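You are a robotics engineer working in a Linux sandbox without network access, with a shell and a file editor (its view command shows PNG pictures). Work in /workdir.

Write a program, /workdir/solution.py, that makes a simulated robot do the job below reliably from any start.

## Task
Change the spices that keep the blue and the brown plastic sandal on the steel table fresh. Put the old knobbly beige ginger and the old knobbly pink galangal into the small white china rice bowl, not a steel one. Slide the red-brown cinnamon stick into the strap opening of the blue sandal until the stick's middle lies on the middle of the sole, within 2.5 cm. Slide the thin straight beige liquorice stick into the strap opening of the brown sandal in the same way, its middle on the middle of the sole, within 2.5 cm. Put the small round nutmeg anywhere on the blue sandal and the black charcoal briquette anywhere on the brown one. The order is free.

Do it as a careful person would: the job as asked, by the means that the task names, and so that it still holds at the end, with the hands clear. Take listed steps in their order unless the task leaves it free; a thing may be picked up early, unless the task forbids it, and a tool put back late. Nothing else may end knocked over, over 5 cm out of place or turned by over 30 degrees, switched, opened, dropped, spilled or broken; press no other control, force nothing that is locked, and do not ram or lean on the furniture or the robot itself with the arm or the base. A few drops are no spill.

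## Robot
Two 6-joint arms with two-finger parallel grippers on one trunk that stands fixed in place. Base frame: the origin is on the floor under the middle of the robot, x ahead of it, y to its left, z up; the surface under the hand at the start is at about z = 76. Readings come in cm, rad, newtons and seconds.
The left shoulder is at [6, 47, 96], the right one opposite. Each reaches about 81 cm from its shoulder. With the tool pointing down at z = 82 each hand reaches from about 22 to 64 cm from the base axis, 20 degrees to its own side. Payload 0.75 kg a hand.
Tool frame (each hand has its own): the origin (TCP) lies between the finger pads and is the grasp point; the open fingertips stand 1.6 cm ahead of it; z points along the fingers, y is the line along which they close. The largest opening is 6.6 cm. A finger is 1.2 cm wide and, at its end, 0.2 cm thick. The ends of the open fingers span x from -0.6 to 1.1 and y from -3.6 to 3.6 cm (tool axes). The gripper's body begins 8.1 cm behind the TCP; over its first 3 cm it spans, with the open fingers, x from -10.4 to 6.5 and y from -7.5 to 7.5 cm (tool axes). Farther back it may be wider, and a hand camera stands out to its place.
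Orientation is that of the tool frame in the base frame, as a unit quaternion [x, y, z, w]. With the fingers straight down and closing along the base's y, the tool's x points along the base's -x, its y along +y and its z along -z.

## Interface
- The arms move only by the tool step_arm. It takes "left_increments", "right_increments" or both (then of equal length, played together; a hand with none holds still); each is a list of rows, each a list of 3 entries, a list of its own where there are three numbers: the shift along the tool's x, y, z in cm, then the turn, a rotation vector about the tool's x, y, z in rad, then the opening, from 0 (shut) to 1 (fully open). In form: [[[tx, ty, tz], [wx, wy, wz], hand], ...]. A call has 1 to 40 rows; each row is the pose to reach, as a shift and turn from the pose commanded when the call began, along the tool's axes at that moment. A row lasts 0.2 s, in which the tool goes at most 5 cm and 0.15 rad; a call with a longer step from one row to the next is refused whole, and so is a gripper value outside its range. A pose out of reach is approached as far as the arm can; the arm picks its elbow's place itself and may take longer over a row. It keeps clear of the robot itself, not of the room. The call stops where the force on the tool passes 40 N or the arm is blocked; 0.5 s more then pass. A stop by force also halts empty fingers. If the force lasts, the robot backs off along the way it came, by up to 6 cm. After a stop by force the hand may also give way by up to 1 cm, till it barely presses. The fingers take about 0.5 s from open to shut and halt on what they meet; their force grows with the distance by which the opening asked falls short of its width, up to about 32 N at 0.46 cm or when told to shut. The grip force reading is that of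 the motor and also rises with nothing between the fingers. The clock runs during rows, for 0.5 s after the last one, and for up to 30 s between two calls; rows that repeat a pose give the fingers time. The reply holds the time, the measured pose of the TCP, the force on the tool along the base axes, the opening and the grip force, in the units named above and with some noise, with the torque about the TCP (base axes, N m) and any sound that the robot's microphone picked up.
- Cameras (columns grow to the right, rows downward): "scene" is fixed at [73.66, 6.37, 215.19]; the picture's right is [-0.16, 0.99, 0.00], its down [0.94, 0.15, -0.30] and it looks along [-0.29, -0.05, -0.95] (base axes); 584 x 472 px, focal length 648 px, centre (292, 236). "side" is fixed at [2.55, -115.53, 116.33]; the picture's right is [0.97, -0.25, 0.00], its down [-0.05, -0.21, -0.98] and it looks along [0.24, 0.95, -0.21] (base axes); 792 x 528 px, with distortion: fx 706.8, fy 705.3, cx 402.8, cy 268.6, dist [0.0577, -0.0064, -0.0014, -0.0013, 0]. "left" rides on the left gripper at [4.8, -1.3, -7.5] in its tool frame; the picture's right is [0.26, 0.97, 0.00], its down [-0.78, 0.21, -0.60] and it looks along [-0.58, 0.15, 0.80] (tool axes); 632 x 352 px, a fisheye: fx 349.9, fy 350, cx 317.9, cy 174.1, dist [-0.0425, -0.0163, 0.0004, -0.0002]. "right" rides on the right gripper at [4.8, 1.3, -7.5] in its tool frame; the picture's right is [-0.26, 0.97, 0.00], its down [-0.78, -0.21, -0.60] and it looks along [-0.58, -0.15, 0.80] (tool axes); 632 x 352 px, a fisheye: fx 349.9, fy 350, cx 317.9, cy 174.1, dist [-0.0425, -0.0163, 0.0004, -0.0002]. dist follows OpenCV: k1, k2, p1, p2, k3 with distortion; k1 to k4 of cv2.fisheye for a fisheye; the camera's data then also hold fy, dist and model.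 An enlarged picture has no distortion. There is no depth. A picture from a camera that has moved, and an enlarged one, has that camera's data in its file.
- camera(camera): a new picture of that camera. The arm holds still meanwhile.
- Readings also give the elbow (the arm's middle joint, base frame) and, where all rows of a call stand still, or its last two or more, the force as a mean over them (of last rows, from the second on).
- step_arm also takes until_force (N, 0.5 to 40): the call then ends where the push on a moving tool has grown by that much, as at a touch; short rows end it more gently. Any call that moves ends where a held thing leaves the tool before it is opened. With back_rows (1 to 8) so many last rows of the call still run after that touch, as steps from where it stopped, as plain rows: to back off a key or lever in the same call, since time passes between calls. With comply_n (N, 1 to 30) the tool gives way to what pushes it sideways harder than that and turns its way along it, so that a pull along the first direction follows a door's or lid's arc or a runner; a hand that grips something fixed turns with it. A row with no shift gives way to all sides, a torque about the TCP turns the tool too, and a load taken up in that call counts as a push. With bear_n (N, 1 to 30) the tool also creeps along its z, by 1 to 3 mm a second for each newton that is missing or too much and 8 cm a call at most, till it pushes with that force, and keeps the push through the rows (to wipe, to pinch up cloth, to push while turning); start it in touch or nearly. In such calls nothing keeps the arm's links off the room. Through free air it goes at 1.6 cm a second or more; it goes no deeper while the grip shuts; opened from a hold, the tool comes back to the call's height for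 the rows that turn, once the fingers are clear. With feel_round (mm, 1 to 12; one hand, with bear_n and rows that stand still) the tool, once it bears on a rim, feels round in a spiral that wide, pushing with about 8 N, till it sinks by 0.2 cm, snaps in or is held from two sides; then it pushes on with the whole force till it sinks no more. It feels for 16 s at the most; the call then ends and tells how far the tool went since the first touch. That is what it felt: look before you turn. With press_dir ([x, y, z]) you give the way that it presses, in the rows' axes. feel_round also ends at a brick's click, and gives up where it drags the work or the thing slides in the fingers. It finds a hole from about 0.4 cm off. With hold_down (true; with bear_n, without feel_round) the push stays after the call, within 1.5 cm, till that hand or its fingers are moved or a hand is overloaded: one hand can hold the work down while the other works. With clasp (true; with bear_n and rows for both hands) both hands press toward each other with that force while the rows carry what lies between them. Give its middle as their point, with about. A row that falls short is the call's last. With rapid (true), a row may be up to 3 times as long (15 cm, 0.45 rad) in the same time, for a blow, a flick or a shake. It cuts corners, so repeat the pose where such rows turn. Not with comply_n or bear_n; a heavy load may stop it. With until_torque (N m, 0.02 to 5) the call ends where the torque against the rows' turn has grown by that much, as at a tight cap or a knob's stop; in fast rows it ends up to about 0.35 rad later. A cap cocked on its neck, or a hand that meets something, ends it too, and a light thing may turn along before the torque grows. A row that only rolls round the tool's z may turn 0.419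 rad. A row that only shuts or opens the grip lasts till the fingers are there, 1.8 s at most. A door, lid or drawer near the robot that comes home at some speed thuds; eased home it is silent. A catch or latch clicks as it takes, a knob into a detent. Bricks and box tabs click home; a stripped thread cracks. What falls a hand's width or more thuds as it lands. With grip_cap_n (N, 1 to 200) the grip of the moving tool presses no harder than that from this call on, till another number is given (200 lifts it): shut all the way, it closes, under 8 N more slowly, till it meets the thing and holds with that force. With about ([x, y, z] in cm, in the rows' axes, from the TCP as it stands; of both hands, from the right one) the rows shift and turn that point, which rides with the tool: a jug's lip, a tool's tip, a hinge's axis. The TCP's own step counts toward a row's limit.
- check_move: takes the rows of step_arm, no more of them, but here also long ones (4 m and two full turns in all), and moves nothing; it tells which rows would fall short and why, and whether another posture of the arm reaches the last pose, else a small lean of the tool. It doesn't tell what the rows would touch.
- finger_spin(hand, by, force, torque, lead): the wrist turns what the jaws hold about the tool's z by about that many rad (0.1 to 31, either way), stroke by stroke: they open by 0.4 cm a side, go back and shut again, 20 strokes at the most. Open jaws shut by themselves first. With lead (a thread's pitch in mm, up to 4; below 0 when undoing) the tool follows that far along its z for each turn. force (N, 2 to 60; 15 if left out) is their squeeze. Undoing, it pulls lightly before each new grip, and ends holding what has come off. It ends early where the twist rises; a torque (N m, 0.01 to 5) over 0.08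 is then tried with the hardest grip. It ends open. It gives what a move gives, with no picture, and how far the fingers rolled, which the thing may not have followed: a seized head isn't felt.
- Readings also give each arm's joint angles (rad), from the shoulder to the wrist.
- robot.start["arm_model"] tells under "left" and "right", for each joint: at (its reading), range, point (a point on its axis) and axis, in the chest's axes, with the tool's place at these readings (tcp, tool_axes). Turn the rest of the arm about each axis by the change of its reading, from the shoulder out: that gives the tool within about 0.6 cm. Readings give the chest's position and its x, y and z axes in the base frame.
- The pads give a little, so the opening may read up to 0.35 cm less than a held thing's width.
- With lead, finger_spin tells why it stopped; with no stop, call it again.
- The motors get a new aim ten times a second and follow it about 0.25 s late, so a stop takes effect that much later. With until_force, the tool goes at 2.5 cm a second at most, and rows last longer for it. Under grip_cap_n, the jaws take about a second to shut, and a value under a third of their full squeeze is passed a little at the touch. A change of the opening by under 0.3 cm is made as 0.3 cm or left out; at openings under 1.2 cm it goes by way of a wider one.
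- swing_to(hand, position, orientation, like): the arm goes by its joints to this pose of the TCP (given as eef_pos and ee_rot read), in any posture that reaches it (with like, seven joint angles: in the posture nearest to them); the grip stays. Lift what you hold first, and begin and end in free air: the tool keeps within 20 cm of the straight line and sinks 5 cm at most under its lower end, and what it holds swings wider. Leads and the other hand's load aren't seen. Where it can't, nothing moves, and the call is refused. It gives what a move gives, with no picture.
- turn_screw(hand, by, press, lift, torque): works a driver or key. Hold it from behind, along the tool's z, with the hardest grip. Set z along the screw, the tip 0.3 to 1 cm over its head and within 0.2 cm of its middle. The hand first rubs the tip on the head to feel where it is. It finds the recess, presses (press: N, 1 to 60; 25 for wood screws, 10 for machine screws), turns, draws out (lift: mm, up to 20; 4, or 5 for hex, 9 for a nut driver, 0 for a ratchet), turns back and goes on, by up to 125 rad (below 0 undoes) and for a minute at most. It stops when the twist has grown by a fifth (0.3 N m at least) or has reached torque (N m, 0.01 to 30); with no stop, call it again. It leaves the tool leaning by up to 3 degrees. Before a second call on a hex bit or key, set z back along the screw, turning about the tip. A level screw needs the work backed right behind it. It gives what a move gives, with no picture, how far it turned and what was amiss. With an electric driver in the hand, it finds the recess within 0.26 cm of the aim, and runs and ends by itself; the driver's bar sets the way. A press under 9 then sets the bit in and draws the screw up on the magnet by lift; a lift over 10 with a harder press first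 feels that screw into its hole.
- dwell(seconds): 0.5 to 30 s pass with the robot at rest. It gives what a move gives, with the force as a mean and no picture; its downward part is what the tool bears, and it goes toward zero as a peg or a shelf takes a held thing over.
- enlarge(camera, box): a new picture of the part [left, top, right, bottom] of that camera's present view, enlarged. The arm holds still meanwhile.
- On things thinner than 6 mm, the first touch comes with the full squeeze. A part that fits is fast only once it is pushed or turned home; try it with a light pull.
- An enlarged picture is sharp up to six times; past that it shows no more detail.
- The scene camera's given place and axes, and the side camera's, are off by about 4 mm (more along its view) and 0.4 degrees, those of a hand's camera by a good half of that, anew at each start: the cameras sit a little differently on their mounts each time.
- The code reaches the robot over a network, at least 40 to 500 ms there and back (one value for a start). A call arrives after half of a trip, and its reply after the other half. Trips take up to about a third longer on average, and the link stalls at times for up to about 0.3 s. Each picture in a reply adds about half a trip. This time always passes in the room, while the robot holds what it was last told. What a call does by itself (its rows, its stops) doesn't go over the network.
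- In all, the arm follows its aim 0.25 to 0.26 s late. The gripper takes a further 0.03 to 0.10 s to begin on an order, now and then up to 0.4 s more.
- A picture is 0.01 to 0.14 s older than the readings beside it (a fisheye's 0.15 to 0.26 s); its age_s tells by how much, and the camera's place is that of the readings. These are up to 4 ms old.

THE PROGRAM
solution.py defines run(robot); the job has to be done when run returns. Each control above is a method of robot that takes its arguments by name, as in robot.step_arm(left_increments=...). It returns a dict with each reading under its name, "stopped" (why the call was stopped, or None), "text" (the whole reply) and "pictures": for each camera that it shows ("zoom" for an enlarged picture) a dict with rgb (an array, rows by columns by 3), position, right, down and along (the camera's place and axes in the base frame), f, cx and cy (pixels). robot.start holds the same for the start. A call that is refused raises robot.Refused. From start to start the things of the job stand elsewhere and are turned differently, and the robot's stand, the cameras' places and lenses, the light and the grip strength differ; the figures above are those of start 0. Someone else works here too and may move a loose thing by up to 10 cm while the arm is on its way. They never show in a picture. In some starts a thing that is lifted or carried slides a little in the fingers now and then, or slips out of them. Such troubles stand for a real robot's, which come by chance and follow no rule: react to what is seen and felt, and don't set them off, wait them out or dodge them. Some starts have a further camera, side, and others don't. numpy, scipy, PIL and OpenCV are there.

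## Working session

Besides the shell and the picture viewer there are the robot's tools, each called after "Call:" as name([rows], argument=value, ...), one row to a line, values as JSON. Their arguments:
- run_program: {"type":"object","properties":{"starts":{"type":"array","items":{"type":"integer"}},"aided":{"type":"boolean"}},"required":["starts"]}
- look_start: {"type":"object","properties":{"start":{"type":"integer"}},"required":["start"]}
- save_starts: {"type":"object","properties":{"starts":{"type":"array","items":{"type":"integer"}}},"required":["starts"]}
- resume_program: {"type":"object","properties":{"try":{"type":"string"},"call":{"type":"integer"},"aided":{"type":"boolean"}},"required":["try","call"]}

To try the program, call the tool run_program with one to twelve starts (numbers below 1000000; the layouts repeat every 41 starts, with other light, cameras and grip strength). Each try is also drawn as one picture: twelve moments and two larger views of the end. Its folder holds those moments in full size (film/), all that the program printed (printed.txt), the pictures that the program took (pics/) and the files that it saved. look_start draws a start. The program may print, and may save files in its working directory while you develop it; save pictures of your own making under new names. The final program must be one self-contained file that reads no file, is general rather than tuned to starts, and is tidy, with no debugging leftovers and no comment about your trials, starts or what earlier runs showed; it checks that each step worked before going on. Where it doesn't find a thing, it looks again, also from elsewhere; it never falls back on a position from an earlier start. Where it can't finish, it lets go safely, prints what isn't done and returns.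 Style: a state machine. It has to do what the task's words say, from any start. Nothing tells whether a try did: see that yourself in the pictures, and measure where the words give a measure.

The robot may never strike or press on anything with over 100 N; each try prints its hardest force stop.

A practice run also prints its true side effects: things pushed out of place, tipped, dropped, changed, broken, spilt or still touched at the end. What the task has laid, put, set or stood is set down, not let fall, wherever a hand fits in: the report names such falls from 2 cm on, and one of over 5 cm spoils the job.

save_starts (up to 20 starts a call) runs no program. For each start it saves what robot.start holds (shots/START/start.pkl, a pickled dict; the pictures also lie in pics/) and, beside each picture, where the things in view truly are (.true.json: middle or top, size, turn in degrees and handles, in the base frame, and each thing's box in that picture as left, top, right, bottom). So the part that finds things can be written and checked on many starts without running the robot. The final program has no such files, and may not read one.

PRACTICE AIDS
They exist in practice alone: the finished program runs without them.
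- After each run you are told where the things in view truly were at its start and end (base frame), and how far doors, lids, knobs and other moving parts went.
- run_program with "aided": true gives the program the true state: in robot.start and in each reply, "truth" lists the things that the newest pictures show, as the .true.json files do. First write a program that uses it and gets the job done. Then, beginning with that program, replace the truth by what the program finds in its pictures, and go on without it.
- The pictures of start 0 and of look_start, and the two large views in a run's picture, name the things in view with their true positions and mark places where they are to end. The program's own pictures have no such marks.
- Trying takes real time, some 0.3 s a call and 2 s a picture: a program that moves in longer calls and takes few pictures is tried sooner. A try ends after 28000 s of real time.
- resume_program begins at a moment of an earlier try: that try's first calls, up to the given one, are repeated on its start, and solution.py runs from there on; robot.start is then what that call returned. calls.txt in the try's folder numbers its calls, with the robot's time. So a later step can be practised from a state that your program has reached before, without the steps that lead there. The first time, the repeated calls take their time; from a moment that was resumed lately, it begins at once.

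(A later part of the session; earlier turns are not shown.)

```bash
cd /workdir; cat src/p7_job.py
```

```text
# ------------------------------------------------------------------------------------------------
# The state machine
# ------------------------------------------------------------------------------------------------

class State(enum.Enum):
    START = enum.auto()
    SURVEY = enum.auto()
    CALIBRATE = enum.auto()
    SEARCH = enum.auto()
    CHOOSE = enum.auto()
    APPROACH = enum.auto()
    AIM = enum.auto()
    GRASP = enum.auto()
    CARRY = enum.auto()
    CHECK_GOAL = enum.auto()
    RELOCATE = enum.auto()
    PLACE = enum.auto()
    CONFIRM = enum.auto()
    PUT_BACK = enum.auto()
    LET_GO = enum.auto()
    WITHDRAW = enum.auto()
    FINISHED = enum.auto()


def in_place(thing, things, tolerance):
    """Whether a thing lies where the task wants it; a stick may be off by the tolerance."""
    goal = things.get(GOAL[thing.name])
    if goal is None:
        return False
    if thing.name in ROOTS:
        return in_bowl(thing, goal)
    if thing.name in STICKS:
        return norm(thing.xy - goal.xy) < tolerance and is_threaded(thing, goal)
    return sole_gap(goal, thing.x, thing.y) < -0.8


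class Job:
    """Each state is a method of the same name that does its step, checks it and names the next state."""

    TRIES, LOOKS, MISHAPS = 8, 5, 30
    TOLERANCE, AIMED_AT = 2.5, 1.7  # for the sticks: the task's, and that with a margin for the cameras
    BEFORE = {"liquorice": ("galangal",), "cinnamon": ("ginger",), "nutmeg": ("ginger", "cinnamon"),
              "charcoal": ("galangal", "liquorice")}

    def __init__(self, robot):
        self.hands = {name: Hand(robot, name) for name in ("left", "right")}
        self.eyes = Eyes(robot, self.hands)
        self.things, self.last_known = {}, {}
        self.tries, self.failed_grasps, self.stuck = dict.fromkeys(GOAL, 0), {name: [] for name in GOAL}, set()
        self.sought, self.looks, self.mishaps, self.calibrated, self.relocations = [], [], 0, False, 0
        self.machines = self.plan = self.name = self.hand = None

    def run(self):
        state = State.START
        while state is not State.FINISHED:
            try:
                state = getattr(self, state.name.lower())()
            except Interrupted as reason:
                print(f"{state.name.lower()} interrupted: {reason}")
                state = self.after_mishap(state, reason)
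        undone = self.undone(self.TOLERANCE)
        print("not done: " + ", ".join(undone) if undone else "all six things are in place")

    def after_mishap(self, state, reason):
        self.mishaps += 1
        if self.mishaps > self.MISHAPS and state in (State.LET_GO, State.WITHDRAW):
            return State.FINISHED
        if state in (State.APPROACH, State.GRASP):
            self.note_failed_grasp()
        if self.hand.load is not None and state is not State.PUT_BACK and not reason.is_slip:
            return State.PUT_BACK
        return State.LET_GO

    # What the states share

    @property
    def thing(self):
        return self.things[self.name]

    def undone(self, tolerance):
        return [n for n in GOAL if n not in self.things or not in_place(self.things[n], self.things, tolerance)]

    def missing(self):
        return [n for n in Eyes.ORDER if n not in self.things]

    def map_machines(self):
        self.machines = Space(self.eyes.wheel[0] - TABLE_EDGE_FROM_WHEEL)
        self.machines.add_machine(PRESS, self.eyes.wheel)
        self.machines.add_machine(SHAVER, self.eyes.wheel + SHAVER_FROM_WHEEL)
        self.machines.add_machine({"boxes": [PLATFORM]}, (0, 0))

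    def space(self, hand, without=None, parked=True):
        """The free space of one hand; the other one is parked or stays where it is."""
        space = copy.deepcopy(self.machines)
        other, = (h for h in self.hands.values() if h is not hand)
        space.add_arm(other.arm, self.park_angles(other) if parked else other.q)
        for name, thing in self.things.items():
            if name != without and not in_bowl(thing, self.things.get("bowl")):
                space.add_thing(thing)
        return space

    def planner(self, name, hands):
        return Planner([h.arm for h in hands], {h.name: self.space(h, name) for h in hands}, self.things,
                       self.failed_grasps[name])

    def note_failed_grasp(self):
        if self.plan:
            self.failed_grasps[self.name].append((self.hand.name, self.thing.xy, self.plan.grasp.route(self.thing)[1][0]))

    @staticmethod
    def park_angles(hand):
        side = -hand.arm.sign
        return hand.arm.solve(np.array([24, 43 * side, 103.0]), turn(2, side * np.radians(60)) @ FINGERS_DOWN)[0]

    def travel(self, hand, goal, space):
        """Moves through free space, the slower the less room there is.  Tells whether there was a way."""
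        opening = hand.opening if hand.load is None else hand.width
        path = Wayfinder(space, hand.arm, opening, hand.load).find(hand.q, goal)
        if path is not None:
            room = ndimage.minimum_filter1d(space.clearance(hand.arm, path, opening, hand.load), 9)
            hand.follow(path, np.clip(0.7 + 0.7 * room, 0.8, 3.5 if hand.load is None else 2.2))
        return path is not None

    def travel_to_best(self, hand, poses, merits, space):
        """Goes to the best of some poses to which there is a way, and gives its number or None."""
        merits = merits - 0.002 * merits.max(initial=0) * norm((poses - hand.q) * JOINT_SWEEP)
        return next((i for i in np.argsort(-merits)[:5] if self.travel(hand, poses[i], space)), None)

    def free_poses(self, hand, space):
        """Joint angles, drawn at random, that hold the hand in free air over the table."""
        (low, high), height = table_area(self.eyes.wheel), travel_height(hand.load)
        x, y, z, yaw, pitch = np.random.default_rng(2).uniform(
            (low[0] - 6 if hand.load is None else low[0] + EDGE_MARGIN, low[1], height, -np.pi, -0.5),
            (*high, height + (14 if hand.load is None else 2), np.pi, 0.5), (12000, 5)).T
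        q, ok = hand.arm.solve(np.column_stack([x, y, z]), turn(2, yaw) @ turn(1, pitch) @ FINGERS_DOWN)
        q = q[ok & (hand.arm.strain(q) < 0.2)]
        return q[space.clearance(hand.arm, q, FULL_OPENING, hand.load) > 3][:500]

    def park(self, hand, parked=True):
        goal = self.park_angles(hand)
        if hand.miss(goal) > 3 and not self.travel(hand, goal, self.space(hand, None, parked)):
            hand.retrace(0)
        hand.trail = [hand.reading]

    def holds(self):
        return 0.45 * self.thing.shape.width < self.hand.width < self.plan.grasp.opening - 0.15

    def descend(self, points, rots, press):
        """Follows a route from its hover to its first pose and presses on by so many cm."""
        hand = self.hand
        close = points[0] + 0.6 * (points[1] - points[0]) / norm(points[1] - points[0])
        path = hand.line(np.vstack([close, points[1:]]), rots)[::-1]
        hand.follow(path, 0.9)
        hand.settle(path[-1])
        hand.touch_down(points[0], rots[0], press)

    def others(self):
        return {name: thing for name, thing in self.things.items() if name != self.name}

    def replan_place(self, limit=np.inf):
        """Finds a place at the goal for the grasp that the hand has.  Tells whether there is one."""
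        planner = self.planner(self.name, [self.hand])
        for wide in (False, True):
            places = places_for(self.thing, self.things, wide)
            cost, place = planner.best_place(self.hand.arm, self.thing, self.plan.grasp, places, limit)
            if cost < limit:
                limit, self.plan = cost, replace(self.plan, place=place, is_stop=False)
        return np.isfinite(limit)

    # The states

    def start(self):
        """Finds the machines and takes both hands out of the scene camera's view."""
        if not self.eyes.find_machines():
            print("the machines on the table are not to be seen, so the arms stay where they are")
            return State.FINISHED
        self.map_machines()
        for hand in self.hands.values():
            self.hand = hand
            hand.align()
            self.park(hand, parked=False)
        self.eyes.find_machines()
        self.map_machines()
        return State.SURVEY

    def survey(self):
        """Finds all things with the scene camera."""
        self.last_known.update(self.things)
        self.things = self.eyes.survey(self.things)
        if not self.calibrated:
            return State.CALIBRATE
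        if self.missing() != self.sought:
            self.sought, self.looks = self.missing(), []
        return State.SEARCH if self.sought and len(self.looks) < self.LOOKS else State.CHOOSE

    def calibrate(self):
        """Shows the things to each hand's camera from two sides, to learn where that hand truly is."""
        self.calibrated = True
        marks = np.vstack([np.zeros((0, 3))] + [landmarks(thing) for thing in self.things.values()])
        for hand in self.hands.values():
            self.hand, space = hand, self.space(hand)
            poses = self.free_poses(hand, space)
            shown = self.eyes.would_show(hand, poses, marks, self.machines)
            worth, fresh = np.ones(len(marks)), np.ones(len(poses))
            for _ in range(2):
                best = self.travel_to_best(hand, poses, fresh * (shown @ worth), space)
                if best is not None:
                    self.eyes.observe(hand, self.things, (4.5, 1.5))
                    worth *= 1 - 0.6 * shown[best]
                    fresh *= np.clip(norm(poses[:, 3:] - poses[best, 3:]), 0.2, 1)
            self.park(hand)
        return State.SURVEY

    def search(self):
        """Looks for missing things with a hand's camera, first where they were or where the scene camera is blind."""
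        missing, spots = self.missing(), grid(*table_area(self.eyes.wheel), 2.5)
        spots = np.column_stack([spots, np.full(len(spots), SOLE + 1)])
        hints = [self.last_known[n] for n in missing if n in self.last_known]
        hints += [self.things[s] for s in SANDALS if s in self.things and set(missing) & set(ROOTS) - set(self.last_known)]
        worth = (1.1 - self.machines.sight_is_free(spots, self.eyes.scene_position)) * (self.machines.distance(spots) > 0)
        worth *= 1 + sum(10 * np.exp(-norm(spots[:, :2] - hint.xy) ** 2 / 200) for hint in hints)
        worth *= np.prod([1 - 0.9 * shown for shown in self.looks], 0)
        options = []
        for hand in self.hands.values():
            space = self.space(hand)
            poses = self.free_poses(hand, space)
            options.append((hand, space, poses, self.eyes.would_show(hand, poses, spots, self.machines)))
        self.hand, space, poses, shown = max(options, key=lambda option: (option[3] @ worth).max(initial=0))
        self.looks.append(np.zeros(len(spots)))
        best = self.travel_to_best(self.hand, poses, shown @ worth, space)
        if best is not None:
            self.looks[-1] = shown[best]
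            view, _ = self.eyes.observe(self.hand, self.things)
            spot = np.average(spots[:, :2], 0, shown[best] * worth + 1e-9)
            self.things.update(self.eyes.seek(view, missing, self.things, spot))
        return State.WITHDRAW

    def choose(self):
        """Plans the next carry."""
        waiting = [n for n in self.undone(self.AIMED_AT) if n in self.things and GOAL[n] in self.things
                   and self.tries[n] < self.TRIES and n not in self.stuck]
        ready = [n for n in waiting if not set(self.BEFORE.get(n, ())) & set(waiting)]
        if not ready or self.mishaps > self.MISHAPS:
            return State.FINISHED
        self.name = ready[0]
        self.tries[self.name] += 1
        self.plan = self.planner(self.name, self.hands.values()).plan(self.thing)
        if self.plan is None:
            self.stuck.add(self.name)
            return State.CHOOSE
        self.hand, self.relocations = self.hands[self.plan.arm.name], 0
        return State.APPROACH

    def approach(self):
        """Takes the open hand to where it hovers before the grasp."""
        hand = self.hand
        hover = hand.line(*self.plan.grasp.route(self.thing))[-1]
        hand.opening = self.plan.grasp.opening
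        if not self.travel(hand, hover, self.space(hand, self.name)):
            self.note_failed_grasp()
            return State.WITHDRAW
        hand.settle(hover, 0.4)
        return State.AIM

    def aim(self):
        """Finds the thing with the hand's camera and makes sure that nothing has moved meanwhile."""
        view, matches = self.eyes.observe(self.hand, self.things)
        match = matches[self.name] = near(view, self.thing, self.things.values(), 2.0, pull=0.025)
        wary = self.tries[self.name] < self.TRIES - 2
        if wary and (self.eyes.changes(self.eyes.scene(), self.things, matches) or not match.found):
            if not match.found and not match.refutes:
                self.note_failed_grasp()
            return State.WITHDRAW
        if match.found:
            self.things[self.name] = match.thing
        return State.GRASP

    def grasp(self):
        """Goes down round the thing, shuts the fingers and lifts it."""
        hand, thing = self.hand, self.thing
        points, rots = self.plan.grasp.route(thing)
        self.descend(points, rots, 0.75 if self.name in STICKS else 0.0)
        hand.shut(thing.shape.squeeze)
        if not self.holds():
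            self.note_failed_grasp()
            hand.open(self.plan.grasp.opening)
            hand.follow(hand.line(points, rots))
            self.things[self.name] = replace(thing, sure=False)
            return State.WITHDRAW
        hand.load, self.plan.picked_at = self.plan.grasp.load(thing), len(hand.trail) - 1
        if self.plan.is_nudge:
            hand.follow(hand.line([points[0], points[0] + 0.8 * UP], rots))
            return State.PLACE
        hand.follow(hand.line(points, rots), 0.8)
        return State.CARRY if self.holds() else State.LET_GO

    def carry(self):
        """Takes the thing to where the hand hovers before setting it down."""
        hand = self.hand
        hover = hand.line(*self.plan.place.route(self.thing, self.plan.grasp))[-1]
        if not self.travel(hand, hover, self.space(hand, self.name)):
            self.note_failed_grasp()
            return State.PUT_BACK
        hand.settle(hover, 0.4)
        return State.CHECK_GOAL if self.holds() else State.LET_GO

    def check_goal(self):
        """Makes sure that nothing has moved meanwhile, and fits the place to the goal as the hand sees it."""
        others, goal = self.others(), self.things[GOAL[self.name]]
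        (view, matches), scene = self.eyes.observe(self.hand, others), self.eyes.scene()
        if not self.relocations and (self.eyes.changes(scene, others, matches) or not (
                self.plan.is_stop or stands_still([view, scene], goal, others.values()))):
            return State.RELOCATE
        match = near(view, goal, others.values(), 1.5, 0.15, pull=0.06)
        if match.quality > 0.55 and not self.plan.is_stop:
            self.plan.place, self.things[goal.name] = self.plan.place.moved(goal, match.thing), match.thing
        return State.PLACE

    def relocate(self):
        """Holds the thing aside, surveys the table again and finds a new place for it."""
        hand, space = self.hand, self.space(self.hand, self.name)
        self.relocations += 1
        spots = grid(self.plan.place.pos[:2] - 12, self.plan.place.pos[:2] + 12, 4)
        poses = self.free_poses(hand, space)
        hidden = self.eyes.would_hide(hand, poses, np.column_stack([spots, np.full(len(spots), SOLE)]))
        self.travel_to_best(hand, poses, 1 - hidden.mean(1), space)
        self.last_known.update(self.things)
        self.things = {**self.eyes.survey(self.things, held=self.name), self.name: self.thing}
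        if GOAL[self.name] not in self.things:
            return State.PUT_BACK
        if not self.replan_place():
            planner = self.planner(self.name, [hand])
            cost, stop = planner.best_place(hand.arm, self.thing, self.plan.grasp, planner.stops(self.thing))
            if not np.isfinite(cost):
                return State.PUT_BACK
            self.plan = replace(self.plan, place=stop, is_stop=True)
        return State.CARRY

    def place(self):
        """Sets the thing down, or slides it in, lets go and leaves."""
        hand, thing, place = self.hand, self.thing, self.plan.place
        points, rots = place.route(thing, self.plan.grasp)
        steps = 2 if self.plan.is_nudge else len(points)
        self.descend(points[:steps], rots[:steps], 0.0 if self.name in ROOTS and not self.plan.is_stop else 0.75)
        hand.open(max(release_opening(thing), hand.width + 1.2))
        hand.load = None
        self.things[self.name] = place.expected(thing, self.others().values())
        hand.follow(hand.line(points, rots), 0.8)
        return State.CONFIRM

    def confirm(self):
        """Looks with the hand's camera whether the thing lies where it was set down."""
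        match = near(self.eyes.from_hand(self.hand), self.thing, self.things.values(), 2.5, np.pi / 2)
        if match.is_clear:
            self.things[self.name] = match.thing
        self.stuck.clear()
        return State.WITHDRAW

    def put_back(self):
        """Takes the thing back, the way it came, to where it was picked up."""
        self.hand.retrace(self.plan.picked_at)
        return State.LET_GO

    def let_go(self):
        """Opens the hand after a step that failed; what it held has to be found anew."""
        hand = self.hand
        if hand.load is not None:
            x, y, _ = hand.pose[0]
            self.things[self.name], hand.load = replace(self.thing, x=x, y=y, sure=False), None
        hand.open(max(hand.width + 1.5, 3.0) if hand.opening == 0 else hand.opening)
        return State.WITHDRAW

    def withdraw(self):
        """Takes the hand out of the scene camera's view."""
        self.park(self.hand)
        self.hand.align()
        return State.SURVEY


def run(robot):
    Job(robot).run()
```

```bash
cd /workdir; cat src/p5_sight.py
```

```text
# ------------------------------------------------------------------------------------------------
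# Matching outlines to pictures
# ------------------------------------------------------------------------------------------------

def ramp(values, zero, one):
    return np.clip((values - zero) / (one - zero), 0, 1)


def circle(count):
    angles = np.arange(count) * 2 * np.pi / count
    return np.column_stack([np.cos(angles), np.sin(angles), 0 * angles])


GLOBE = np.vstack([circle(12) * np.cos(a) + UP * np.sin(a) for a in (-1.1, -0.55, 0, 0.55, 1.1)] + [UP, -UP])


def globes(centres, radii):
    """Points on some spheres."""
    return (np.reshape(centres, (-1, 1, 3)) + np.reshape(radii, (-1, 1, 1)) * GLOBE).reshape(-1, 3)


def machine_hulls(parts, xy, margin=0.4):
    """The parts of a machine as sets of points, each to be taken as convex."""
    hulls = [combinations(*zip(np.subtract(low, margin), np.add(high, margin))).T for low, high in parts["boxes"]]
    hulls += [globes([a, b], radius + margin) for a, b, radius in parts["rods"]]
    hulls += [centre + np.roll(np.vstack([circle(16) * radius + half * UP, circle(16) * radius - half * UP]), axis + 1, 1)
              for centre, axis, radius, half in parts["discs"]]
    return [hull + (*xy, TABLE) for hull in hulls]


STRAP = np.array([(along, side * across, SOLE + height * scale)
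                  for along, scale in ((STRAP_FROM, 1.0), (STRAP_TO, 0.8)) for side in (-1, 1)
                  for across, height in ((4.7, 0), (4.5, 2.0), (3.3, 3.4), (1.3, STRAP_HEIGHT))])


def hull_of(thing):
    """Points of a thing that span its outline from any side; of the bowl, its rim."""
    if thing.name in SANDALS:
        points = np.vstack([[(along, side * across, z) for along, across in HALF_SOLE for side in (-1, 1)
                             for z in (TABLE, SOLE)]])
    elif thing.name == "bowl":
        points = circle(48) * 5.25 + BOWL_RIM * UP
    else:
        s = thing.shape
        if thing.name == "charcoal":
            points = np.vstack([circle(12) * 1.85 + z * UP for z in (-4.5, 4.5)])
            points = points[:, ::-1] if thing.fallen else points
        elif thing.name == "nutmeg":
            points = GLOBE * (s.width + 0.3, s.width + 0.3, s.height) / 2
        else:
            rings = ((1, 1),) if thing.name in STICKS else ((0.5, 1), (1, 0.5))
            points = np.vstack([(circle(12)[:, ::-1] * girth + (end * along, 0, 0)) * (s.length, s.width, s.height) / 2
                                for along, girth in rings for end in (-1, 1)])
        points = points + thing.centre[2] * UP
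    return points @ turn(2, thing.yaw).T + (thing.x, thing.y, 0)


class View:
    """A picture, freed of distortion, with its camera's pose and the convex things that block its sight.

    The green wheel is a blocker of its own kind: one can see between its spokes."""

    def __init__(self, picture, blockers=(), wheel=()):
        self.position = np.array(picture["position"], float)
        self.axes = np.column_stack([picture["right"], picture["down"], picture["along"]])
        self.f, self.middle = picture["f"], np.array([picture["cx"], picture["cy"]]) - 0.5
        rgb = np.asarray(picture["rgb"], np.float32) / 255
        self.valid = np.ones(rgb.shape[:2], np.float32)
        if picture.get("model") == "fisheye":
            lens = np.array([[self.f, 0, self.middle[0]], [0, picture["fy"], self.middle[1]], [0, 0, 1]])
            size = (int(1.4 * rgb.shape[1]), int(1.4 * rgb.shape[0]))
            self.f, self.middle = 0.9 * self.f, np.array(size) / 2
            flat = np.array([[self.f, 0, self.middle[0]], [0, self.f, self.middle[1]], [0, 0, 1]])
            maps = cv2.fisheye.initUndistortRectifyMap(lens, np.array(picture["dist"], float), np.eye(3), flat, size,
                                                       cv2.CV_32FC1)
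            rgb = cv2.remap(cv2.GaussianBlur(rgb, (0, 0), 0.8), *maps, cv2.INTER_LINEAR, borderMode=cv2.BORDER_REPLICATE)
            self.valid = cv2.remap(self.valid, *maps, cv2.INTER_NEAREST)
        self.rgb, self.blockers, self.wheel = cv2.GaussianBlur(rgb, (0, 0), 0.5), list(blockers), list(wheel)
        self.hue, self.saturation, self.value = cv2.split(cv2.cvtColor(self.rgb, cv2.COLOR_RGB2HSV))

    def local(self, points):
        return (points - self.position) @ self.axes

    def pixels(self, local):
        return self.middle + self.f * local[..., :2] / np.maximum(local[..., 2:], 0.3)

    def sample(self, image, points, shifts):
        """The image's values (shifts, points, channels) where these points show after each shift."""
        x, y, z = (np.add.outer(s, p) for s, p in zip(np.float32(shifts @ self.axes[:2]).T, np.float32(self.local(points)).T))
        scale = np.float32(self.f) / np.maximum(z, 0.3)
        x, y = x * scale + np.float32(self.middle[0]), y * scale + np.float32(self.middle[1])
        return np.concatenate([cv2.remap(image, x[i:i + 30000], y[i:i + 30000], cv2.INTER_LINEAR)
                               for i in range(0, len(x), 30000)]).reshape(*x.shape, -1)

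    def cover(self, hulls):
        """The pixels that these convex things fill."""
        mask = np.zeros(self.valid.shape, np.uint8)
        for hull in hulls:
            local = self.local(hull)
            front, back = local[local[:, 2] > 0.5], local[local[:, 2] <= 0.5][:, None]
            if len(front):
                cut = front + (back - front) * ((front[:, 2] - 0.5) / (front[:, 2] - back[..., 2]))[..., None]
                corners = self.pixels(np.vstack([front, cut.reshape(-1, 3)]))
                cv2.fillConvexPoly(mask, cv2.convexHull(np.round(corners).astype(np.int32)), 1)
        return mask

    def shows(self, points):
        """Whether some of these points fall within the picture."""
        local = self.local(points)
        return np.any((local[:, 2] > 1) & np.all(np.abs(self.pixels(local) - self.middle) < self.middle, 1))

    def is_behind(self, hull, points):
        """Whether a convex thing lies wholly beyond these points."""
        ray = points.mean(0) - self.position
        ways = GLOBE[GLOBE @ ray > 0.3 * norm(ray)].T
        return np.any((hull @ ways).min(0) > (points @ ways).max(0))

    def colour(self, hue, saturation, value=(-1, 0, 1, 2)):
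        """How well each pixel keeps within soft bounds, each given as (0, 1, 1, 0) corners."""
        like = 1.0
        for channel, (a, b, c, d) in zip((self.hue, self.saturation, self.value), (hue, saturation, value)):
            like = like * ramp(channel, a, b) * ramp(channel, d, c)
        return like

    def outline(self, hull, count):
        """Evenly spaced points on the outline of a convex thing, and their outward directions."""
        ray = hull.mean(0) - self.position
        ray /= norm(ray)
        depth = np.maximum((hull - self.position) @ ray, 0.3)
        flat = (hull - self.position) / depth[:, None]
        across = np.cross(ray, self.axes[:, 0])
        across /= norm(across)
        order = cv2.convexHull(np.float32(flat @ np.column_stack([np.cross(across, ray), across])), returnPoints=False)[:, 0]
        order = np.append(order, order[0])
        way = np.append(0, np.cumsum(norm(np.diff(flat[order], axis=0))))
        marks = (np.arange(count) + 0.5) * way[-1] / count
        points = np.column_stack([np.interp(marks, way, column) for column in hull[order].T])
        normals = np.cross(np.roll(points, -1, 0) - np.roll(points, 1, 0), points - self.position)
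        normals *= np.sign(((points - hull.mean(0)) * normals).sum()) / norm(normals)[:, None]
        return points, normals


ANY = (-1, 0, 360, 361)
GREEN = ((75, 90, 160, 175), (0.2, 0.32, 1, 2))
DEEP_GREEN = (GREEN[0], (0.33, 0.45, 1, 2))
BLUE = ((185, 195, 228, 240), (0.15, 0.3, 1, 2))
COOL = ((65, 75, 260, 270), (0.1, 0.2, 1, 2))
PALE = (ANY, (-1, 0, 0.36, 0.5), (0.2, 0.35, 1, 2))
GLARING = ((25, 32, 58, 64), (0.05, 0.12, 1, 2), (0.9, 0.96, 1, 2))
CHINA = (ANY, (-1, 0, 0.45, 0.6), (0.12, 0.25, 1, 2))
COLOURS = {"blue sandal": BLUE,
           "brown sandal": ((4, 11, 31, 36), (0.12, 0.24, 1, 2), (0.03, 0.08, 0.8, 0.92)),
           "ginger": ((26, 31, 47, 55), (0.15, 0.3, 1, 2), (0.1, 0.2, 1, 2)),
           "liquorice": ((26, 31, 52, 62), (0.1, 0.22, 1, 2), (0.1, 0.2, 1, 2)),
           "galangal": ((6, 13, 29, 35), (0.15, 0.3, 1, 2), (0.15, 0.3, 1, 2)),
           "cinnamon": ((2, 9, 26, 32), (0.1, 0.25, 1, 2), (0.03, 0.08, 0.85, 1.0)),
           "nutmeg": ((14, 20, 35, 41), (0.08, 0.2, 1, 2), (0.05, 0.12, 1, 2)),
           "charcoal": (ANY, (-1, 0, 0.6, 0.7), (-1, 0, 0.55, 0.72))}


class Evidence:
    """What one view says for and against poses of one thing."""

    def __init__(self, view, thing, others, nearby=True):
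        self.view, others = view, {other.name: other for other in others if other.name != thing.name}
        level = SOLE - 1 if thing.name in SANDALS else BOWL_RIM - 1 if thing.name == "bowl" else thing.centre[2]
        self.scale = view.f / max(norm(np.array([thing.x, thing.y, level]) - view.position), 8)  # pixels a cm

        def in_front(hulls):
            return [np.maximum(hull, (-np.inf, -np.inf, level)) for hull in hulls if hull[:, 2].max() > level
                    and not (nearby and thing.upright and view.is_behind(hull, hull_of(thing)))]

        sandals, bowl = [other for other in others.values() if other.name in SANDALS], others.get("bowl")
        hulls = in_front(view.blockers + [STRAP @ turn(2, s.yaw).T + (s.x, s.y, 0) for s in sandals])
        hulls += [self.halo(other) for other in others.values() if other.name in GOAL and not in_bowl(other, bowl)]
        if bowl and thing.name in GOAL and thing.name not in ROOTS:
            hulls += in_front([np.vstack([hull_of(bowl), (bowl.x, bowl.y, TABLE)])])
        spokes = cv2.dilate(np.uint8(view.colour(*GREEN) > 0.5), np.ones((3, 3))) & view.cover(in_front(view.wheel))
        visible = view.valid * (1 - (view.cover(hulls) | spokes))
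        if thing.name == "bowl":
            soles = view.cover([hull_of(s) for s in sandals])
            channels = [*self.edges(), np.maximum(soles, 1 - view.colour(*CHINA))]
            visible = cv2.erode(visible, np.ones((5, 5)))
        elif thing.name in SANDALS:
            channels = [view.colour(*COLOURS[thing.name])]
        elif thing.name == "charcoal":
            channels = [view.colour(*COLOURS[thing.name]) * self.darker(others.get("brown sandal"))]
        else:
            channels = [self.warm(thing.name, nearby)]
        self.image = cv2.merge([np.float32(visible * c) for c in [1] + channels])

    @staticmethod
    def halo(thing):
        """A thing with a margin, so that nothing of it is taken for another one."""
        spokes = hull_of(thing) - thing.centre
        return thing.centre + spokes * (1 + (0.5 if thing.name in ROOTS else 0.3) / norm(spokes))[:, None] \
            + 0.25 * np.sign(spokes @ np.cross(UP, thing.axis))[:, None] * np.cross(UP, thing.axis)

    def ground(self, image, width, operation=cv2.MORPH_OPEN):
        """The image without its peaks (or, closed, its dips) that are narrower than so many cm."""
        shrink = min(3.0 / self.scale, 1.0)
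        small = cv2.blur(cv2.resize(image, None, fx=shrink, fy=shrink, interpolation=cv2.INTER_AREA), (2, 2))
        size = int(width * self.scale * shrink) | 1
        small = cv2.morphologyEx(small, operation, cv2.getStructuringElement(cv2.MORPH_ELLIPSE, (size, size)))
        return cv2.resize(small, image.shape[::-1])

    def darker(self, sandal):
        """How clearly each pixel is darker than the table round it, or greyer than the brown sandal."""
        (red, green, _), light = cv2.split(np.log(self.view.rgb + 0.02)), np.log(self.view.value + 0.02)
        darker = ramp(self.ground(light, 7.0, cv2.MORPH_CLOSE) - light, 0.15, 0.5) * (1 - self.view.colour(*DEEP_GREEN))
        sole = self.view.cover([hull_of(sandal)] if sandal else []) > 0
        brown = (red - green)[sole & (self.view.colour(*COLOURS["brown sandal"]) > 0.5)]
        if len(brown) < 50:
            return darker * ramp(red - green, 0.3, 0.2)
        return np.maximum(darker, sole) * ramp(np.median(brown) - red + green, 0.05, 0.12)

    def warm(self, name, nearby):
        """How well each pixel has a spice's colour and is warmer than what lies round it, or brighter than a brown sole.

        In glare the red is cut off, and a light spice shows merely yellow."""
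        view = self.view
        cool = cv2.dilate(np.uint8(view.colour(*COOL) > 0.5), np.ones((5, 5))) > 0
        steel = view.rgb[(view.colour(*PALE) > 0.9) & (view.value < 0.9) & (view.hue < 90)]
        steel = np.median(steel, 0) if len(steel) else np.full(3, 0.5, np.float32)
        here, around = (np.log(rgb + 0.02) @ np.float32([[1, 0, 0], [-1, 1, 1], [0, -1, 0]])
                        for rgb in (view.rgb, np.where(cool[..., None], steel, view.rgb)))
        width = 2.4 if name in STICKS else 4.5
        redder, yellower, brighter = (here[..., k] - self.ground(around[..., k], width) for k in range(3))
        on_brown = ramp(self.ground(around[..., 0], width, cv2.MORPH_CLOSE), 0.16, 0.22)
        yellow = ramp(yellower, 0.08, 0.2)
        contrast = np.max([ramp(redder, 0.03, 0.09), on_brown * ramp(brighter, 0.12, 0.3), yellow * (name == "liquorice")], 0)
        glare = view.colour(*GLARING) * yellow * (nearby and name in ROOTS + ("liquorice",))
        return np.maximum(view.colour(*COLOURS[name]) * contrast, glare)

    def edges(self):
        """The edges' direction as cosine and sine of twice their angle, weaker where faint or off their crest."""
        blur = max(0.1 * self.scale, 0.5)
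        light = np.log(self.view.rgb + 0.05)
        smooth = cv2.GaussianBlur(light, (0, 0), blur) - cv2.GaussianBlur(light, (0, 0), 6 * blur)
        dx, dy = (cv2.Sobel(smooth, cv2.CV_32F, *order, scale=self.scale / 8) for order in ((1, 0), (0, 1)))
        xx, yy, xy = (cv2.GaussianBlur((a * b).mean(2), (0, 0), blur) for a, b in ((dx, dx), (dy, dy), (dx, dy)))
        size = int(1.5 * self.scale) | 1
        crest = cv2.dilate(xx + yy, cv2.getStructuringElement(cv2.MORPH_ELLIPSE, (size, size)))
        weight = 1 / ((crest + 0.001) ** 0.4 * (xx + yy + 0.001) ** 0.6)
        return (xx - yy) * weight, 2 * xy * weight

    def along_edge(self, points, normals, shifts):
        """How well edges run along an outline, and the share of it that is in sight."""
        view = self.view
        out = view.pixels(view.local(points + 0.1 * normals)) - view.pixels(view.local(points))
        angle = 2 * np.arctan2(out[:, 1], out[:, 0])
        seen, cosine, sine, _ = np.moveaxis(view.sample(self.image, points, shifts), -1, 0)
        return (cosine * np.cos(angle) + sine * np.sin(angle)).mean(1), seen.mean(1)

    def scores(self, thing, shifts, count, slack):
        """For each shift of the thing: the share of its outline that the view bears out, and the share in sight.

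        The outline is tested at `count` points and may be off by `slack` cm."""
        view = self.view
        points, normals = view.outline(hull_of(thing), count)
        if thing.name == "bowl":
            rim, seen = self.along_edge(points, normals, shifts)
            foot = circle(24) * BOWL_WALL[1, 0] + (thing.x, thing.y, TABLE + BOWL_WALL[1, 1])
            bottom, _ = self.along_edge(*view.outline(foot, count // 2), shifts)
            coloured = view.sample(self.image, points - normals, shifts)[..., 3].mean(1)
            return (rim + 0.2 * bottom - coloured - 0.1 * seen) / 0.85, seen
        band = max(0.9 if thing.name in SANDALS else 0.6, 1.8 * slack)
        depth = band if thing.name in SANDALS else min(band, 0.4 * thing.shape.width)
        inner, outer = (sum(k / 6 * view.sample(self.image, points + k / 3 * reach * normals, shifts)
                            for k in (1, 2, 3)) for reach in (-depth, band))
        seen, like = np.moveaxis(inner * (0.3 + 0.7 * outer[..., :1]), -1, 0)  # an edge needs both its sides
        return (1.5 * like - 0.5 * seen - outer[..., 1]).mean(1), seen.mean(1)


@dataclass
class Match:
    """A pose found for a thing, the share of its outline that is borne out and the share that is in sight."""
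    thing: Thing
    score: float
    seen: float

    @property
    def quality(self):
        return self.score / max(self.seen, 0.2)

    @property
    def found(self):
        return self.quality > 0.5 and self.score > 0.22

    @property
    def is_clear(self):
        return self.quality > 0.62 and self.score > 0.35

    @property
    def refutes(self):
        """Whether enough of the spot is in sight to say that the thing is not there."""
        return self.seen > 0.35 and self.quality < 0.25


def grid(low, high, step):
    x, y = np.meshgrid(*[(a + b) / 2 + step * np.arange(-int((b - a) / 2 / step), int((b - a) / 2 / step) + 1)
                         for a, b in zip(low, high)])
    return np.column_stack([x.ravel(), y.ravel()])


def fit(evidence, thing, low, high, swing, peaks=1, pull=0.0):
    """The best poses of a thing within a box on the table and within `swing` of its heading.

    Each square cm away from where the thing is thought to be costs `pull`."""
    is_sandal = thing.name in SANDALS
    is_round = thing.name in ("bowl", "nutmeg") or thing.upright
    step = 1.2 if is_sandal else 0.4 if thing.name in STICKS + ("bowl",) else 0.6
    yaw_step = np.radians(12 if thing.name in ROOTS else 8)
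    swing = 0 if is_round else min(swing, np.pi if is_sandal else np.pi / 2)

    def best(start, shifts, yaws, count, slack, keep=1):
        parts = np.array([evidence.scores(replace(start, yaw=yaw), shifts, count, slack) for yaw in yaws])
        merit = parts[:, 0] - pull * norm(start.xy + shifts - thing.xy) ** 2
        merit -= 0.02 * (wrap(yaws - thing.yaw)[:, None] / max(swing, 0.1)) ** 2
        found = []
        for _ in range(keep):
            k, i = np.unravel_index(np.argmax(merit), merit.shape)
            x, y = start.xy + shifts[i]
            found.append(Match(replace(start, x=x, y=y, yaw=wrap(yaws[k]), sure=True), *parts[k, :, i]))
            merit[np.ix_(np.abs(wrap(yaws - yaws[k])) < 2, norm(shifts - shifts[i]) < 3)] = -np.inf
        return found

    turns = np.arange(-int(swing / yaw_step), int(swing / yaw_step) + 1)
    matches = best(thing, grid(low, high, step) - thing.xy, thing.yaw + yaw_step * turns, 16, 0.7 * step, peaks)
    for index in range(peaks):
        for share in (0.5, 0.25, 0.1):
            start = matches[index].thing
            turns = np.arange(-2, 3) * (swing > 0) * share * yaw_step
            matches[index], = best(start, grid((-3, -3), (3, 3), 1) * share * step, start.yaw + np.unique(turns), 64,
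                                   (0.15 + 0.5 * share) * step)
    return sorted(matches, key=lambda m: -m.score)
```

```bash
cd /workdir; cat src/p6_eyes.py; cat dev/build.sh; cat dev/shim.py
```

```text
# ------------------------------------------------------------------------------------------------
# Finding things
# ------------------------------------------------------------------------------------------------

def arm_hulls(arm, q, opening, load=None, whole=True):
    """The fingers and their load, or the whole arm, as convex sets of points."""
    pos, rot, elbow, wrist = arm.frames(q)
    parts = [np.column_stack([(arm.FINGER[:, :3] + (0, opening / 2, 0)) * (1, side, 1), arm.FINGER[:, 3]])
             for side in (-1, 1)]
    parts += [] if load is None else [load + (0, 0, 0, 0.5)]
    parts += [arm.body[:14], arm.body[13:15], arm.body[15:]] if whole else []
    hulls = [globes(pos + apply(rot, part[:, :3]), part[:, 3] + (1.2 if whole else 0.2)) for part in parts]
    return hulls + ([globes([wrist, elbow], 5.0), globes([elbow, arm.shoulder], 5.5)] if whole else [])


def border(low, high, inset, height):
    """Points along the edge of a level rectangle."""
    (x0, y0), (x1, y1) = np.add(low[:2], inset), np.subtract(high[:2], inset)
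    corners = np.array([(x0, y0, height), (x1, y0, height), (x1, y1, height), (x0, y1, height), (x0, y0, height)])
    return np.vstack([np.linspace(a, b, 12, endpoint=False) for a, b in zip(corners, corners[1:])]) + TABLE * UP


def find_wheel(view):
    """Where the press's wheel stands: its green rim and both machines' base plates must fit at once."""
    green, blue = np.float32(view.colour(*GREEN)), np.float32(view.colour(*BLUE))
    rim = np.roll(circle(48), 2, 1)
    probes = [(green, *[rim * (WHEEL_RADIUS + d) + WHEEL_HEIGHT * UP for d in (0, 2.2)])]
    for image, parts, at in ((green, PRESS, (0, 0)), (blue, SHAVER, SHAVER_FROM_WHEEL)):
        probes += [(image, *[border(*parts["boxes"][0], sign * d, 1.0) + (*at, 0) for sign in (1, -1)]) for d in (0.5, 1.2)]
    shifts = grid((40, -30), (90, 70), 0.6)
    for _ in range(2):
        score = np.mean([view.sample(image, inner, shifts).mean((1, 2)) - view.sample(image, outer, shifts).mean((1, 2))
                         for image, inner, outer in probes], 0)
        wheel = shifts[np.argmax(score)]
        shifts = grid(wheel - 0.8, wheel + 0.8, 0.1)
    return wheel, score.max()


def landmarks(thing):
    if thing.name in SANDALS:
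        return np.array([(*thing.to_world(along), SOLE) for along in (-8, 8)])
    return np.array([(thing.x, thing.y, BOWL_RIM) if thing.name == "bowl" else thing.centre])


def table_area(wheel):
    """Two corners of the part of the table on which the things may lie."""
    return wheel + (0.5 - TABLE_EDGE_FROM_WHEEL, -72), wheel + (26, 24)


def near(view, thing, others, reach=2.5, swing=0.4, pull=0.004):
    """The best match for a thing close to where it is thought to be."""
    return fit(Evidence(view, thing, others), thing, thing.xy - reach, thing.xy + reach, swing, pull=pull)[0]


def stands_still(views, thing, others):
    """Whether these views together show a thing where it was, and clearly better than a little way off."""
    shifts, total = grid((-10, -10), (10, 10), 0.4), 0.0
    side = round(len(shifts) ** 0.5)
    for view in views:
        scores, _ = Evidence(view, thing, others).scores(thing, shifts, 48, 0.4)
        total += ndimage.maximum_filter(scores.reshape(side, side), 5).ravel()
    return total[norm(shifts) < 0.1].max() > total[norm(shifts) > 4].max() + 0.03


def collides(thing, others):
    """Whether a small thing in this pose would lie partly inside another one."""
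    def balls(t):
        return t.centre + t.balls()[:, :3] @ turn(2, t.yaw).T, t.balls()[:, 3]

    if thing.name not in GOAL or any(other.name == "bowl" and in_bowl(thing, other) for other in others):
        return False
    centres, radii = balls(thing)
    return any(np.any(norm(centres[:, None] - c) < radii[:, None] + r - 0.9)
               for c, r in (balls(other) for other in others if other.name in GOAL and other.name != thing.name))


def grounded(view, match, others):
    """A match, fitted anew if the thing rests on something else there than was assumed."""
    floor = floor_under(match.thing, others)
    if match.thing.name not in GOAL or match.score < 0.1 or abs(floor - match.thing.floor) < 1:
        return match
    return near(view, replace(match.thing, floor=floor), others, 2.0)


def anywhere(view, name, others, low, high):
    """The best match for a thing in a part of the table."""
    matches = []
    for fallen in (False, True)[:1 + (name == "charcoal")]:
        guess = Thing(name, *(low + high) / 2, fallen=fallen)
        matches += fit(Evidence(view, guess, others, nearby=False), guess, low, high, np.pi, 3)
    matches = [grounded(view, match, others) for match in matches]
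    matches = [replace(match, score=0.0) if collides(match.thing, others) else match for match in matches]
    return max(matches, key=lambda match: match.score - 0.1 * match.thing.fallen)


class Eyes:
    """Takes the pictures, finds the things in them and ties each hand's camera to the scene camera."""

    ORDER = SANDALS + ("bowl",) + STICKS + ROOTS + ("charcoal", "nutmeg")
    DOUBT = np.append(np.radians([0.5, 0.6, 0.6, 2.5, 2.5, 2.5]), [1.0, 1.0, 0.4])  # joint offsets, shift
    PLAIN = 0.6  # a score that no other thing reaches by chance

    def __init__(self, robot, hands):
        self.robot, self.hands = robot, hands
        self.wheel, self.machines, self.wheel_hulls = None, [], []
        self.scene_position = np.array(robot.start["pictures"]["scene"]["position"])
        self.sightings = {name: [] for name in hands}
        self.fields = {name: self.field(hand) for name, hand in hands.items()}

    def picture(self, camera):
        return self.robot.camera(camera=camera)["pictures"][camera]

    def find_machines(self):
        """Tells whether one of the cameras shows where the machines stand."""
        for camera in ("scene", "scene", "left", "right"):
            wheel, score = find_wheel(View(self.picture(camera)))
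            if score > 0.15:
                *press, disc = machine_hulls(PRESS, wheel)
                self.wheel, self.wheel_hulls = wheel, [disc]
                self.machines = press + machine_hulls(SHAVER, wheel + SHAVER_FROM_WHEEL)
                return True
        return False

    def blockers(self, looking=None):
        return self.machines + [hull for hand in self.hands.values() for hull in
                                arm_hulls(hand.arm, hand.q, hand.width, hand.load, hand is not looking)]

    def scene(self, box=None):
        """A view from the scene camera, or an enlarged part of it, without the floor before the table."""
        picture = self.picture("scene") if box is None else self.robot.enlarge(camera="scene", box=box)["pictures"]["zoom"]
        view = View(picture, self.blockers(), self.wheel_hulls)
        view.valid *= 1 - view.cover([combinations((-60, self.wheel[0] - TABLE_EDGE_FROM_WHEEL), (-150, 150), [TABLE]).T])
        return view

    def zoom(self, view, thing):
        """An enlarged view round a thing in a view from the scene camera."""
        size = np.array(view.valid.shape[::-1])
        corner = np.clip(view.pixels(view.local(landmarks(thing).mean(0))) - size / 6, 0, size - size // 3).astype(int)
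        return self.scene([*map(int, corner), *map(int, corner + size // 3)])

    def mounted(self, hand, picture):
        """The view of a picture that a hand's camera has just taken."""
        view = View(picture, wheel=self.wheel_hulls)
        pos, rot = hand.nominal.pose(hand.reading)
        view.mount = (view.position - pos) @ rot, rot.T @ view.axes
        self.place_view(view, hand)
        return view

    def place_view(self, view, hand):
        """Puts a hand's view where that hand's corrected joint angles say it is."""
        pos, rot = hand.pose
        view.position, view.axes, view.blockers = pos + rot @ view.mount[0], rot @ view.mount[1], self.blockers(hand)

    def from_hand(self, hand):
        return self.mounted(hand, self.picture(hand.name))

    def field(self, hand):
        """A view of a hand's camera, and the part of it that is well clear of its edges and the open fingers."""
        view = self.mounted(hand, self.robot.start["pictures"][hand.name])
        free = view.valid * (1 - view.cover(arm_hulls(hand.arm, hand.q, FULL_OPENING, whole=False)))
        return view, cv2.erode(free, np.ones((41, 41)), borderValue=0)

    def would_show(self, hand, q, points, space):
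        """How well a hand's camera would show each point (columns) from each set of joint angles (rows)."""
        view, field = self.fields[hand.name]
        pos, rot = hand.arm.pose(q)
        eyes = pos + apply(rot, view.mount[0])
        local = (points - eyes[:, None]) @ rot @ view.mount[1]
        inside = ndimage.map_coordinates(field, np.moveaxis(view.pixels(local)[..., ::-1], -1, 0), order=0)
        return inside * ramp(norm(local), 60, 25) * space.sight_is_free(points, eyes[:, None])

    def would_hide(self, hand, q, points):
        """Whether an arm would hide each point (columns) from the scene camera at each set of joint angles (rows)."""
        centres, radii = hand.arm.balls(q, hand.width, hand.load)
        rays = points - self.scene_position
        offs = centres[:, radii > 1] - self.scene_position
        squares = (offs ** 2).sum(-1)[..., None] - (offs @ (rays.T / norm(rays))) ** 2
        return np.any(squares < (radii[radii > 1, None] + 2) ** 2, 1)

    def survey(self, known, held=None):
        """All things that the scene camera shows, and those known to lie where it cannot see them."""
        view, found = self.scene(), {}
        known = {name: thing for name, thing in known.items() if name != held}
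        for name in filter(known.__contains__, self.ORDER):
            match = near(view, known[name], {**known, **found}.values())
            if match.is_clear and norm(match.thing.xy - known[name].xy) < 1.0:
                found[name] = match.thing
        for name in self.ORDER:
            if name not in found and name != held:
                before = known.get(name)
                if before and "bowl" in found and in_bowl(before, known.get("bowl")):
                    x, y = before.xy + found["bowl"].xy - known["bowl"].xy
                    before = replace(before, x=x, y=y)
                thing = self.find(view, name, before, found)
                if thing:
                    found[name] = thing
        return found

    def find(self, view, name, before, others):
        """A thing in a view from the scene camera, be it near its last pose or elsewhere, or None.

        A thing that was seen before is taken to be still there as long as its place is hidden."""
        stored, others = before and before.sure and in_bowl(before, others.get("bowl")), others.values()
        close = before and near(view, before, others, swing=np.pi / 2 if name in ROOTS else 0.4)
        if stored and not close.refutes:
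            return before
        hidden = stored or (before and before.sure and not close.refutes)
        close = close and self.sharpened(view, grounded(view, close, others), others)
        match = anywhere(view, name, others, *table_area(self.wheel))
        if close and close.score + 0.15 > match.score:
            match = close
        elif hidden and match.score < self.PLAIN:
            return before
        else:
            match = self.sharpened(view, match, others)
        return match.thing if match.found else before if hidden else None

    def sharpened(self, view, match, others):
        """A match from the scene camera, fitted anew to an enlarged picture if it is in doubt."""
        if match.score < 0.1 or match.is_clear:
            return match
        return near(self.zoom(view, match.thing), match.thing, others, 1.8)

    def seek(self, view, names, things, spot):
        """Those of the named things that a hand's view plainly shows round a spot on the table."""
        low, high = table_area(self.wheel)
        low, high, found = np.maximum(low, spot - 18), np.minimum(high, spot + 18), {}
        for name in filter(names.__contains__, self.ORDER):
            others = [*things.values(), *found.values()]
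            match = near(view, anywhere(view, name, others, low, high).thing, others)
            if match.is_clear:
                found[name] = match.thing
        return found

    def observe(self, hand, things, reaches=(2.0,)):
        """Looks for the things with a hand's camera and corrects the hand by where they show.

        Gives the view and the matches."""
        view, earlier = self.from_hand(hand), self.sightings[hand.name]
        for reach in reaches:
            matches, sightings = {}, []
            for name in filter(things.__contains__, self.ORDER):
                thing = things[name]
                if not view.shows(hull_of(thing)) or in_bowl(thing, things.get("bowl")):
                    continue
                seen = {n: m.thing for n, m in matches.items() if m.found}
                others = ({**things, **seen} if reach < 3 else seen).values()
                matches[name] = match = near(view, thing, others, reach, 0.2, 0.04 / reach ** 2)
                if match.is_clear and match.seen > 0.65:
                    rays = view.local(landmarks(match.thing)) @ view.mount[1].T
                    sightings += [(hand.reading, view.mount[0], ray / norm(ray), mark)
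                                  for ray, mark in zip(rays, landmarks(thing))]
            self.sightings[hand.name] = earlier + sightings
            self.adjust(hand)
            self.place_view(view, hand)
        return view, matches

    @staticmethod
    def changes(view, things, matches):
        """The things that a view or a hand's matches show to have left their places."""
        gone = []
        for name, thing in things.items():
            if not in_bowl(thing, things.get("bowl")):
                tests = [near(view, thing, things.values(), 1.5, 0.2)] + ([matches[name]] if name in matches else [])
                if any(test.refutes for test in tests) and not any(test.is_clear for test in tests):
                    gone.append(name)
        return gone

    def adjust(self, hand):
        """The small joint offsets and the shift of an arm that best explain its sightings, the nearest first."""
        if not self.sightings[hand.name]:
            return
        readings, eyes, rays, marks = map(np.array, zip(*self.sightings[hand.name]))
        weights = (1 + (norm((readings - hand.reading) * JOINT_SWEEP) / 30) ** 2) ** -0.5

        def errors(values):
            pos, rot = hand.corrected_arm(values[:6], values[6:]).pose(readings + values[:6])
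            offs = marks - pos - apply(rot, eyes)
            misses = np.cross(offs, apply(rot, rays)) * (weights / (0.2 + 0.004 * norm(offs)))[:, None]
            return np.append(misses / (1 + norm(misses)[:, None] ** 2 / 4) ** 0.25, values / self.DOUBT)

        values = least_squares(errors, np.zeros(9), x_scale=self.DOUBT).x
        hand.correct(values[:6], values[6:])
#!/bin/bash
# build.sh truth|dev|final
cd /workdir
case $1 in
 truth) cat src/p[1-4]*.py dev/truth_eyes.py src/p7*.py dev/shim.py > solution.py;;
 dev) cat src/p[1-7]*.py dev/shim.py > solution.py;;
 final) cat src/p[1-7]*.py > solution.py;;
esac
python3 -c "import ast;ast.parse(open('solution.py').read())" && wc -l solution.py


# ---- development only: a record of all calls ----
import pickle as _pickle, time as _time, traceback as _traceback


class _Recorder:
    def __init__(self, robot):
        self.robot, self.start, self.Refused, self.log, self.count, self.job = robot, robot.start, robot.Refused, [], 0, None
        self.keep('start', {}, robot.start)

    def keep(self, call, args, reply):
        d = {k: v for k, v in reply.items() if k not in ('pictures', 'text')}
        d['pictures'] = {c: {k: v for k, v in p.items() if k != 'rgb'} for c, p in reply.get('pictures', {}).items()}
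        d.update(call=call, args=args, index=self.count, state=getattr(self, 'state', None))
        if self.job:
            j = self.job
            d.update(name=j.name, things={n: vars(t) for n, t in j.things.items()},
                     loads={n: h.load for n, h in j.hands.items()}, offsets={n: np.r_[h.offset, h.arm.shoulder - h.nominal.shoulder] for n, h in j.hands.items()},
                     before={n: (h.command, h.learnt.copy()) for n, h in j.hands.items()})
        self.log.append(d)
        self.count += 1
        return reply

    def __getattr__(self, name):
        if name not in ('step_arm', 'camera', 'enlarge', 'dwell', 'check_move', 'swing_to'):
        return lambda **a: self.keep(name, a, getattr(self.robot, name)(**a))


def run(robot):
    rec = _Recorder(robot)
    out = open('states.txt', 'w')
    for s in State:
        f = getattr(Job, s.name.lower(), None)
        if f and not hasattr(f, 'plain'):
            def wrapped(self, f=f, s=s):
                rec.state, t0 = s.name, _time.process_time()
                nxt = None
                try:
                    nxt = f(self)
                    return nxt
                finally:
                    h = self.hand
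                    clock = [d['clock'] for d in rec.log if 'clock' in d][-1]
                    line = '%d t%.0f cpu%.1f %s->%s %s' % (rec.count - 1, clock, _time.process_time() - t0, s.name, nxt and nxt.name, self.name)
                    if h:
                        line += ' %s %s w%.2f' % (h.name[0], h.arm.pose(h.q)[0].round(1), h.width)
                    if s.name == 'CHOOSE' and self.plan and nxt and nxt.name == 'APPROACH':
                        line += ' cost %.1f stop %s' % (self.plan.cost, self.plan.is_stop)
                    print(line, file=out, flush=True)
            wrapped.plain = f
            setattr(Job, s.name.lower(), wrapped)
    try:
        rec.job = Job(rec)
        rec.job.run()
    except Exception:
        _traceback.print_exc(file=out)
        print(_traceback.format_exc()[-1200:])
    finally:
        out.close()
        _pickle.dump(rec.log, open('log.pkl', 'wb'))
```

```bash
cd /workdir; python dev/sm.py runs/013_start19 runs/013_start13 | cut -c1-260
```

```text
013_start19 scals | 18 gal:l1.8 aigckps | 40 gin:r4.2* aigckps | 61 gin:l0.2 aigckps | 81 liq:r0.7 aigckp!LETGOs | 103 cin:r0.1 aigckps | 133 nut:r0.2 aigckps | 156 cha:l6.6 aigckps | 180 cha:FINISHED 
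    moved: 
    sticks [[0.5, 0.2], [-0.5, -0.2]] belief [[0.4, 0.4], [-0.2, -0.1]] on sole [-3.5, -3.4] bowl [0.7, 1.1]
013_start13 scals | 20 gal:l6.6 aigs | 36 gal:l8.8 aigckps | 69 gin:l1.1 aigs | 90 gin:l2.6 aigckps | 112 liq:l4.5 aigckps | 147 cin:r0.5 aigckps | 174 nut:r0.0 aigckps | 202 cha:l0.8 aigckps | 229 cha:FINISHED 
    moved: 
    sticks [[-0.2, -0.1], [0.3, 0.4]] belief [[-0.3, 0.0], [0.4, 0.5]] on sole [-3.7, -3.5] bowl [0.3, 1.1]
```

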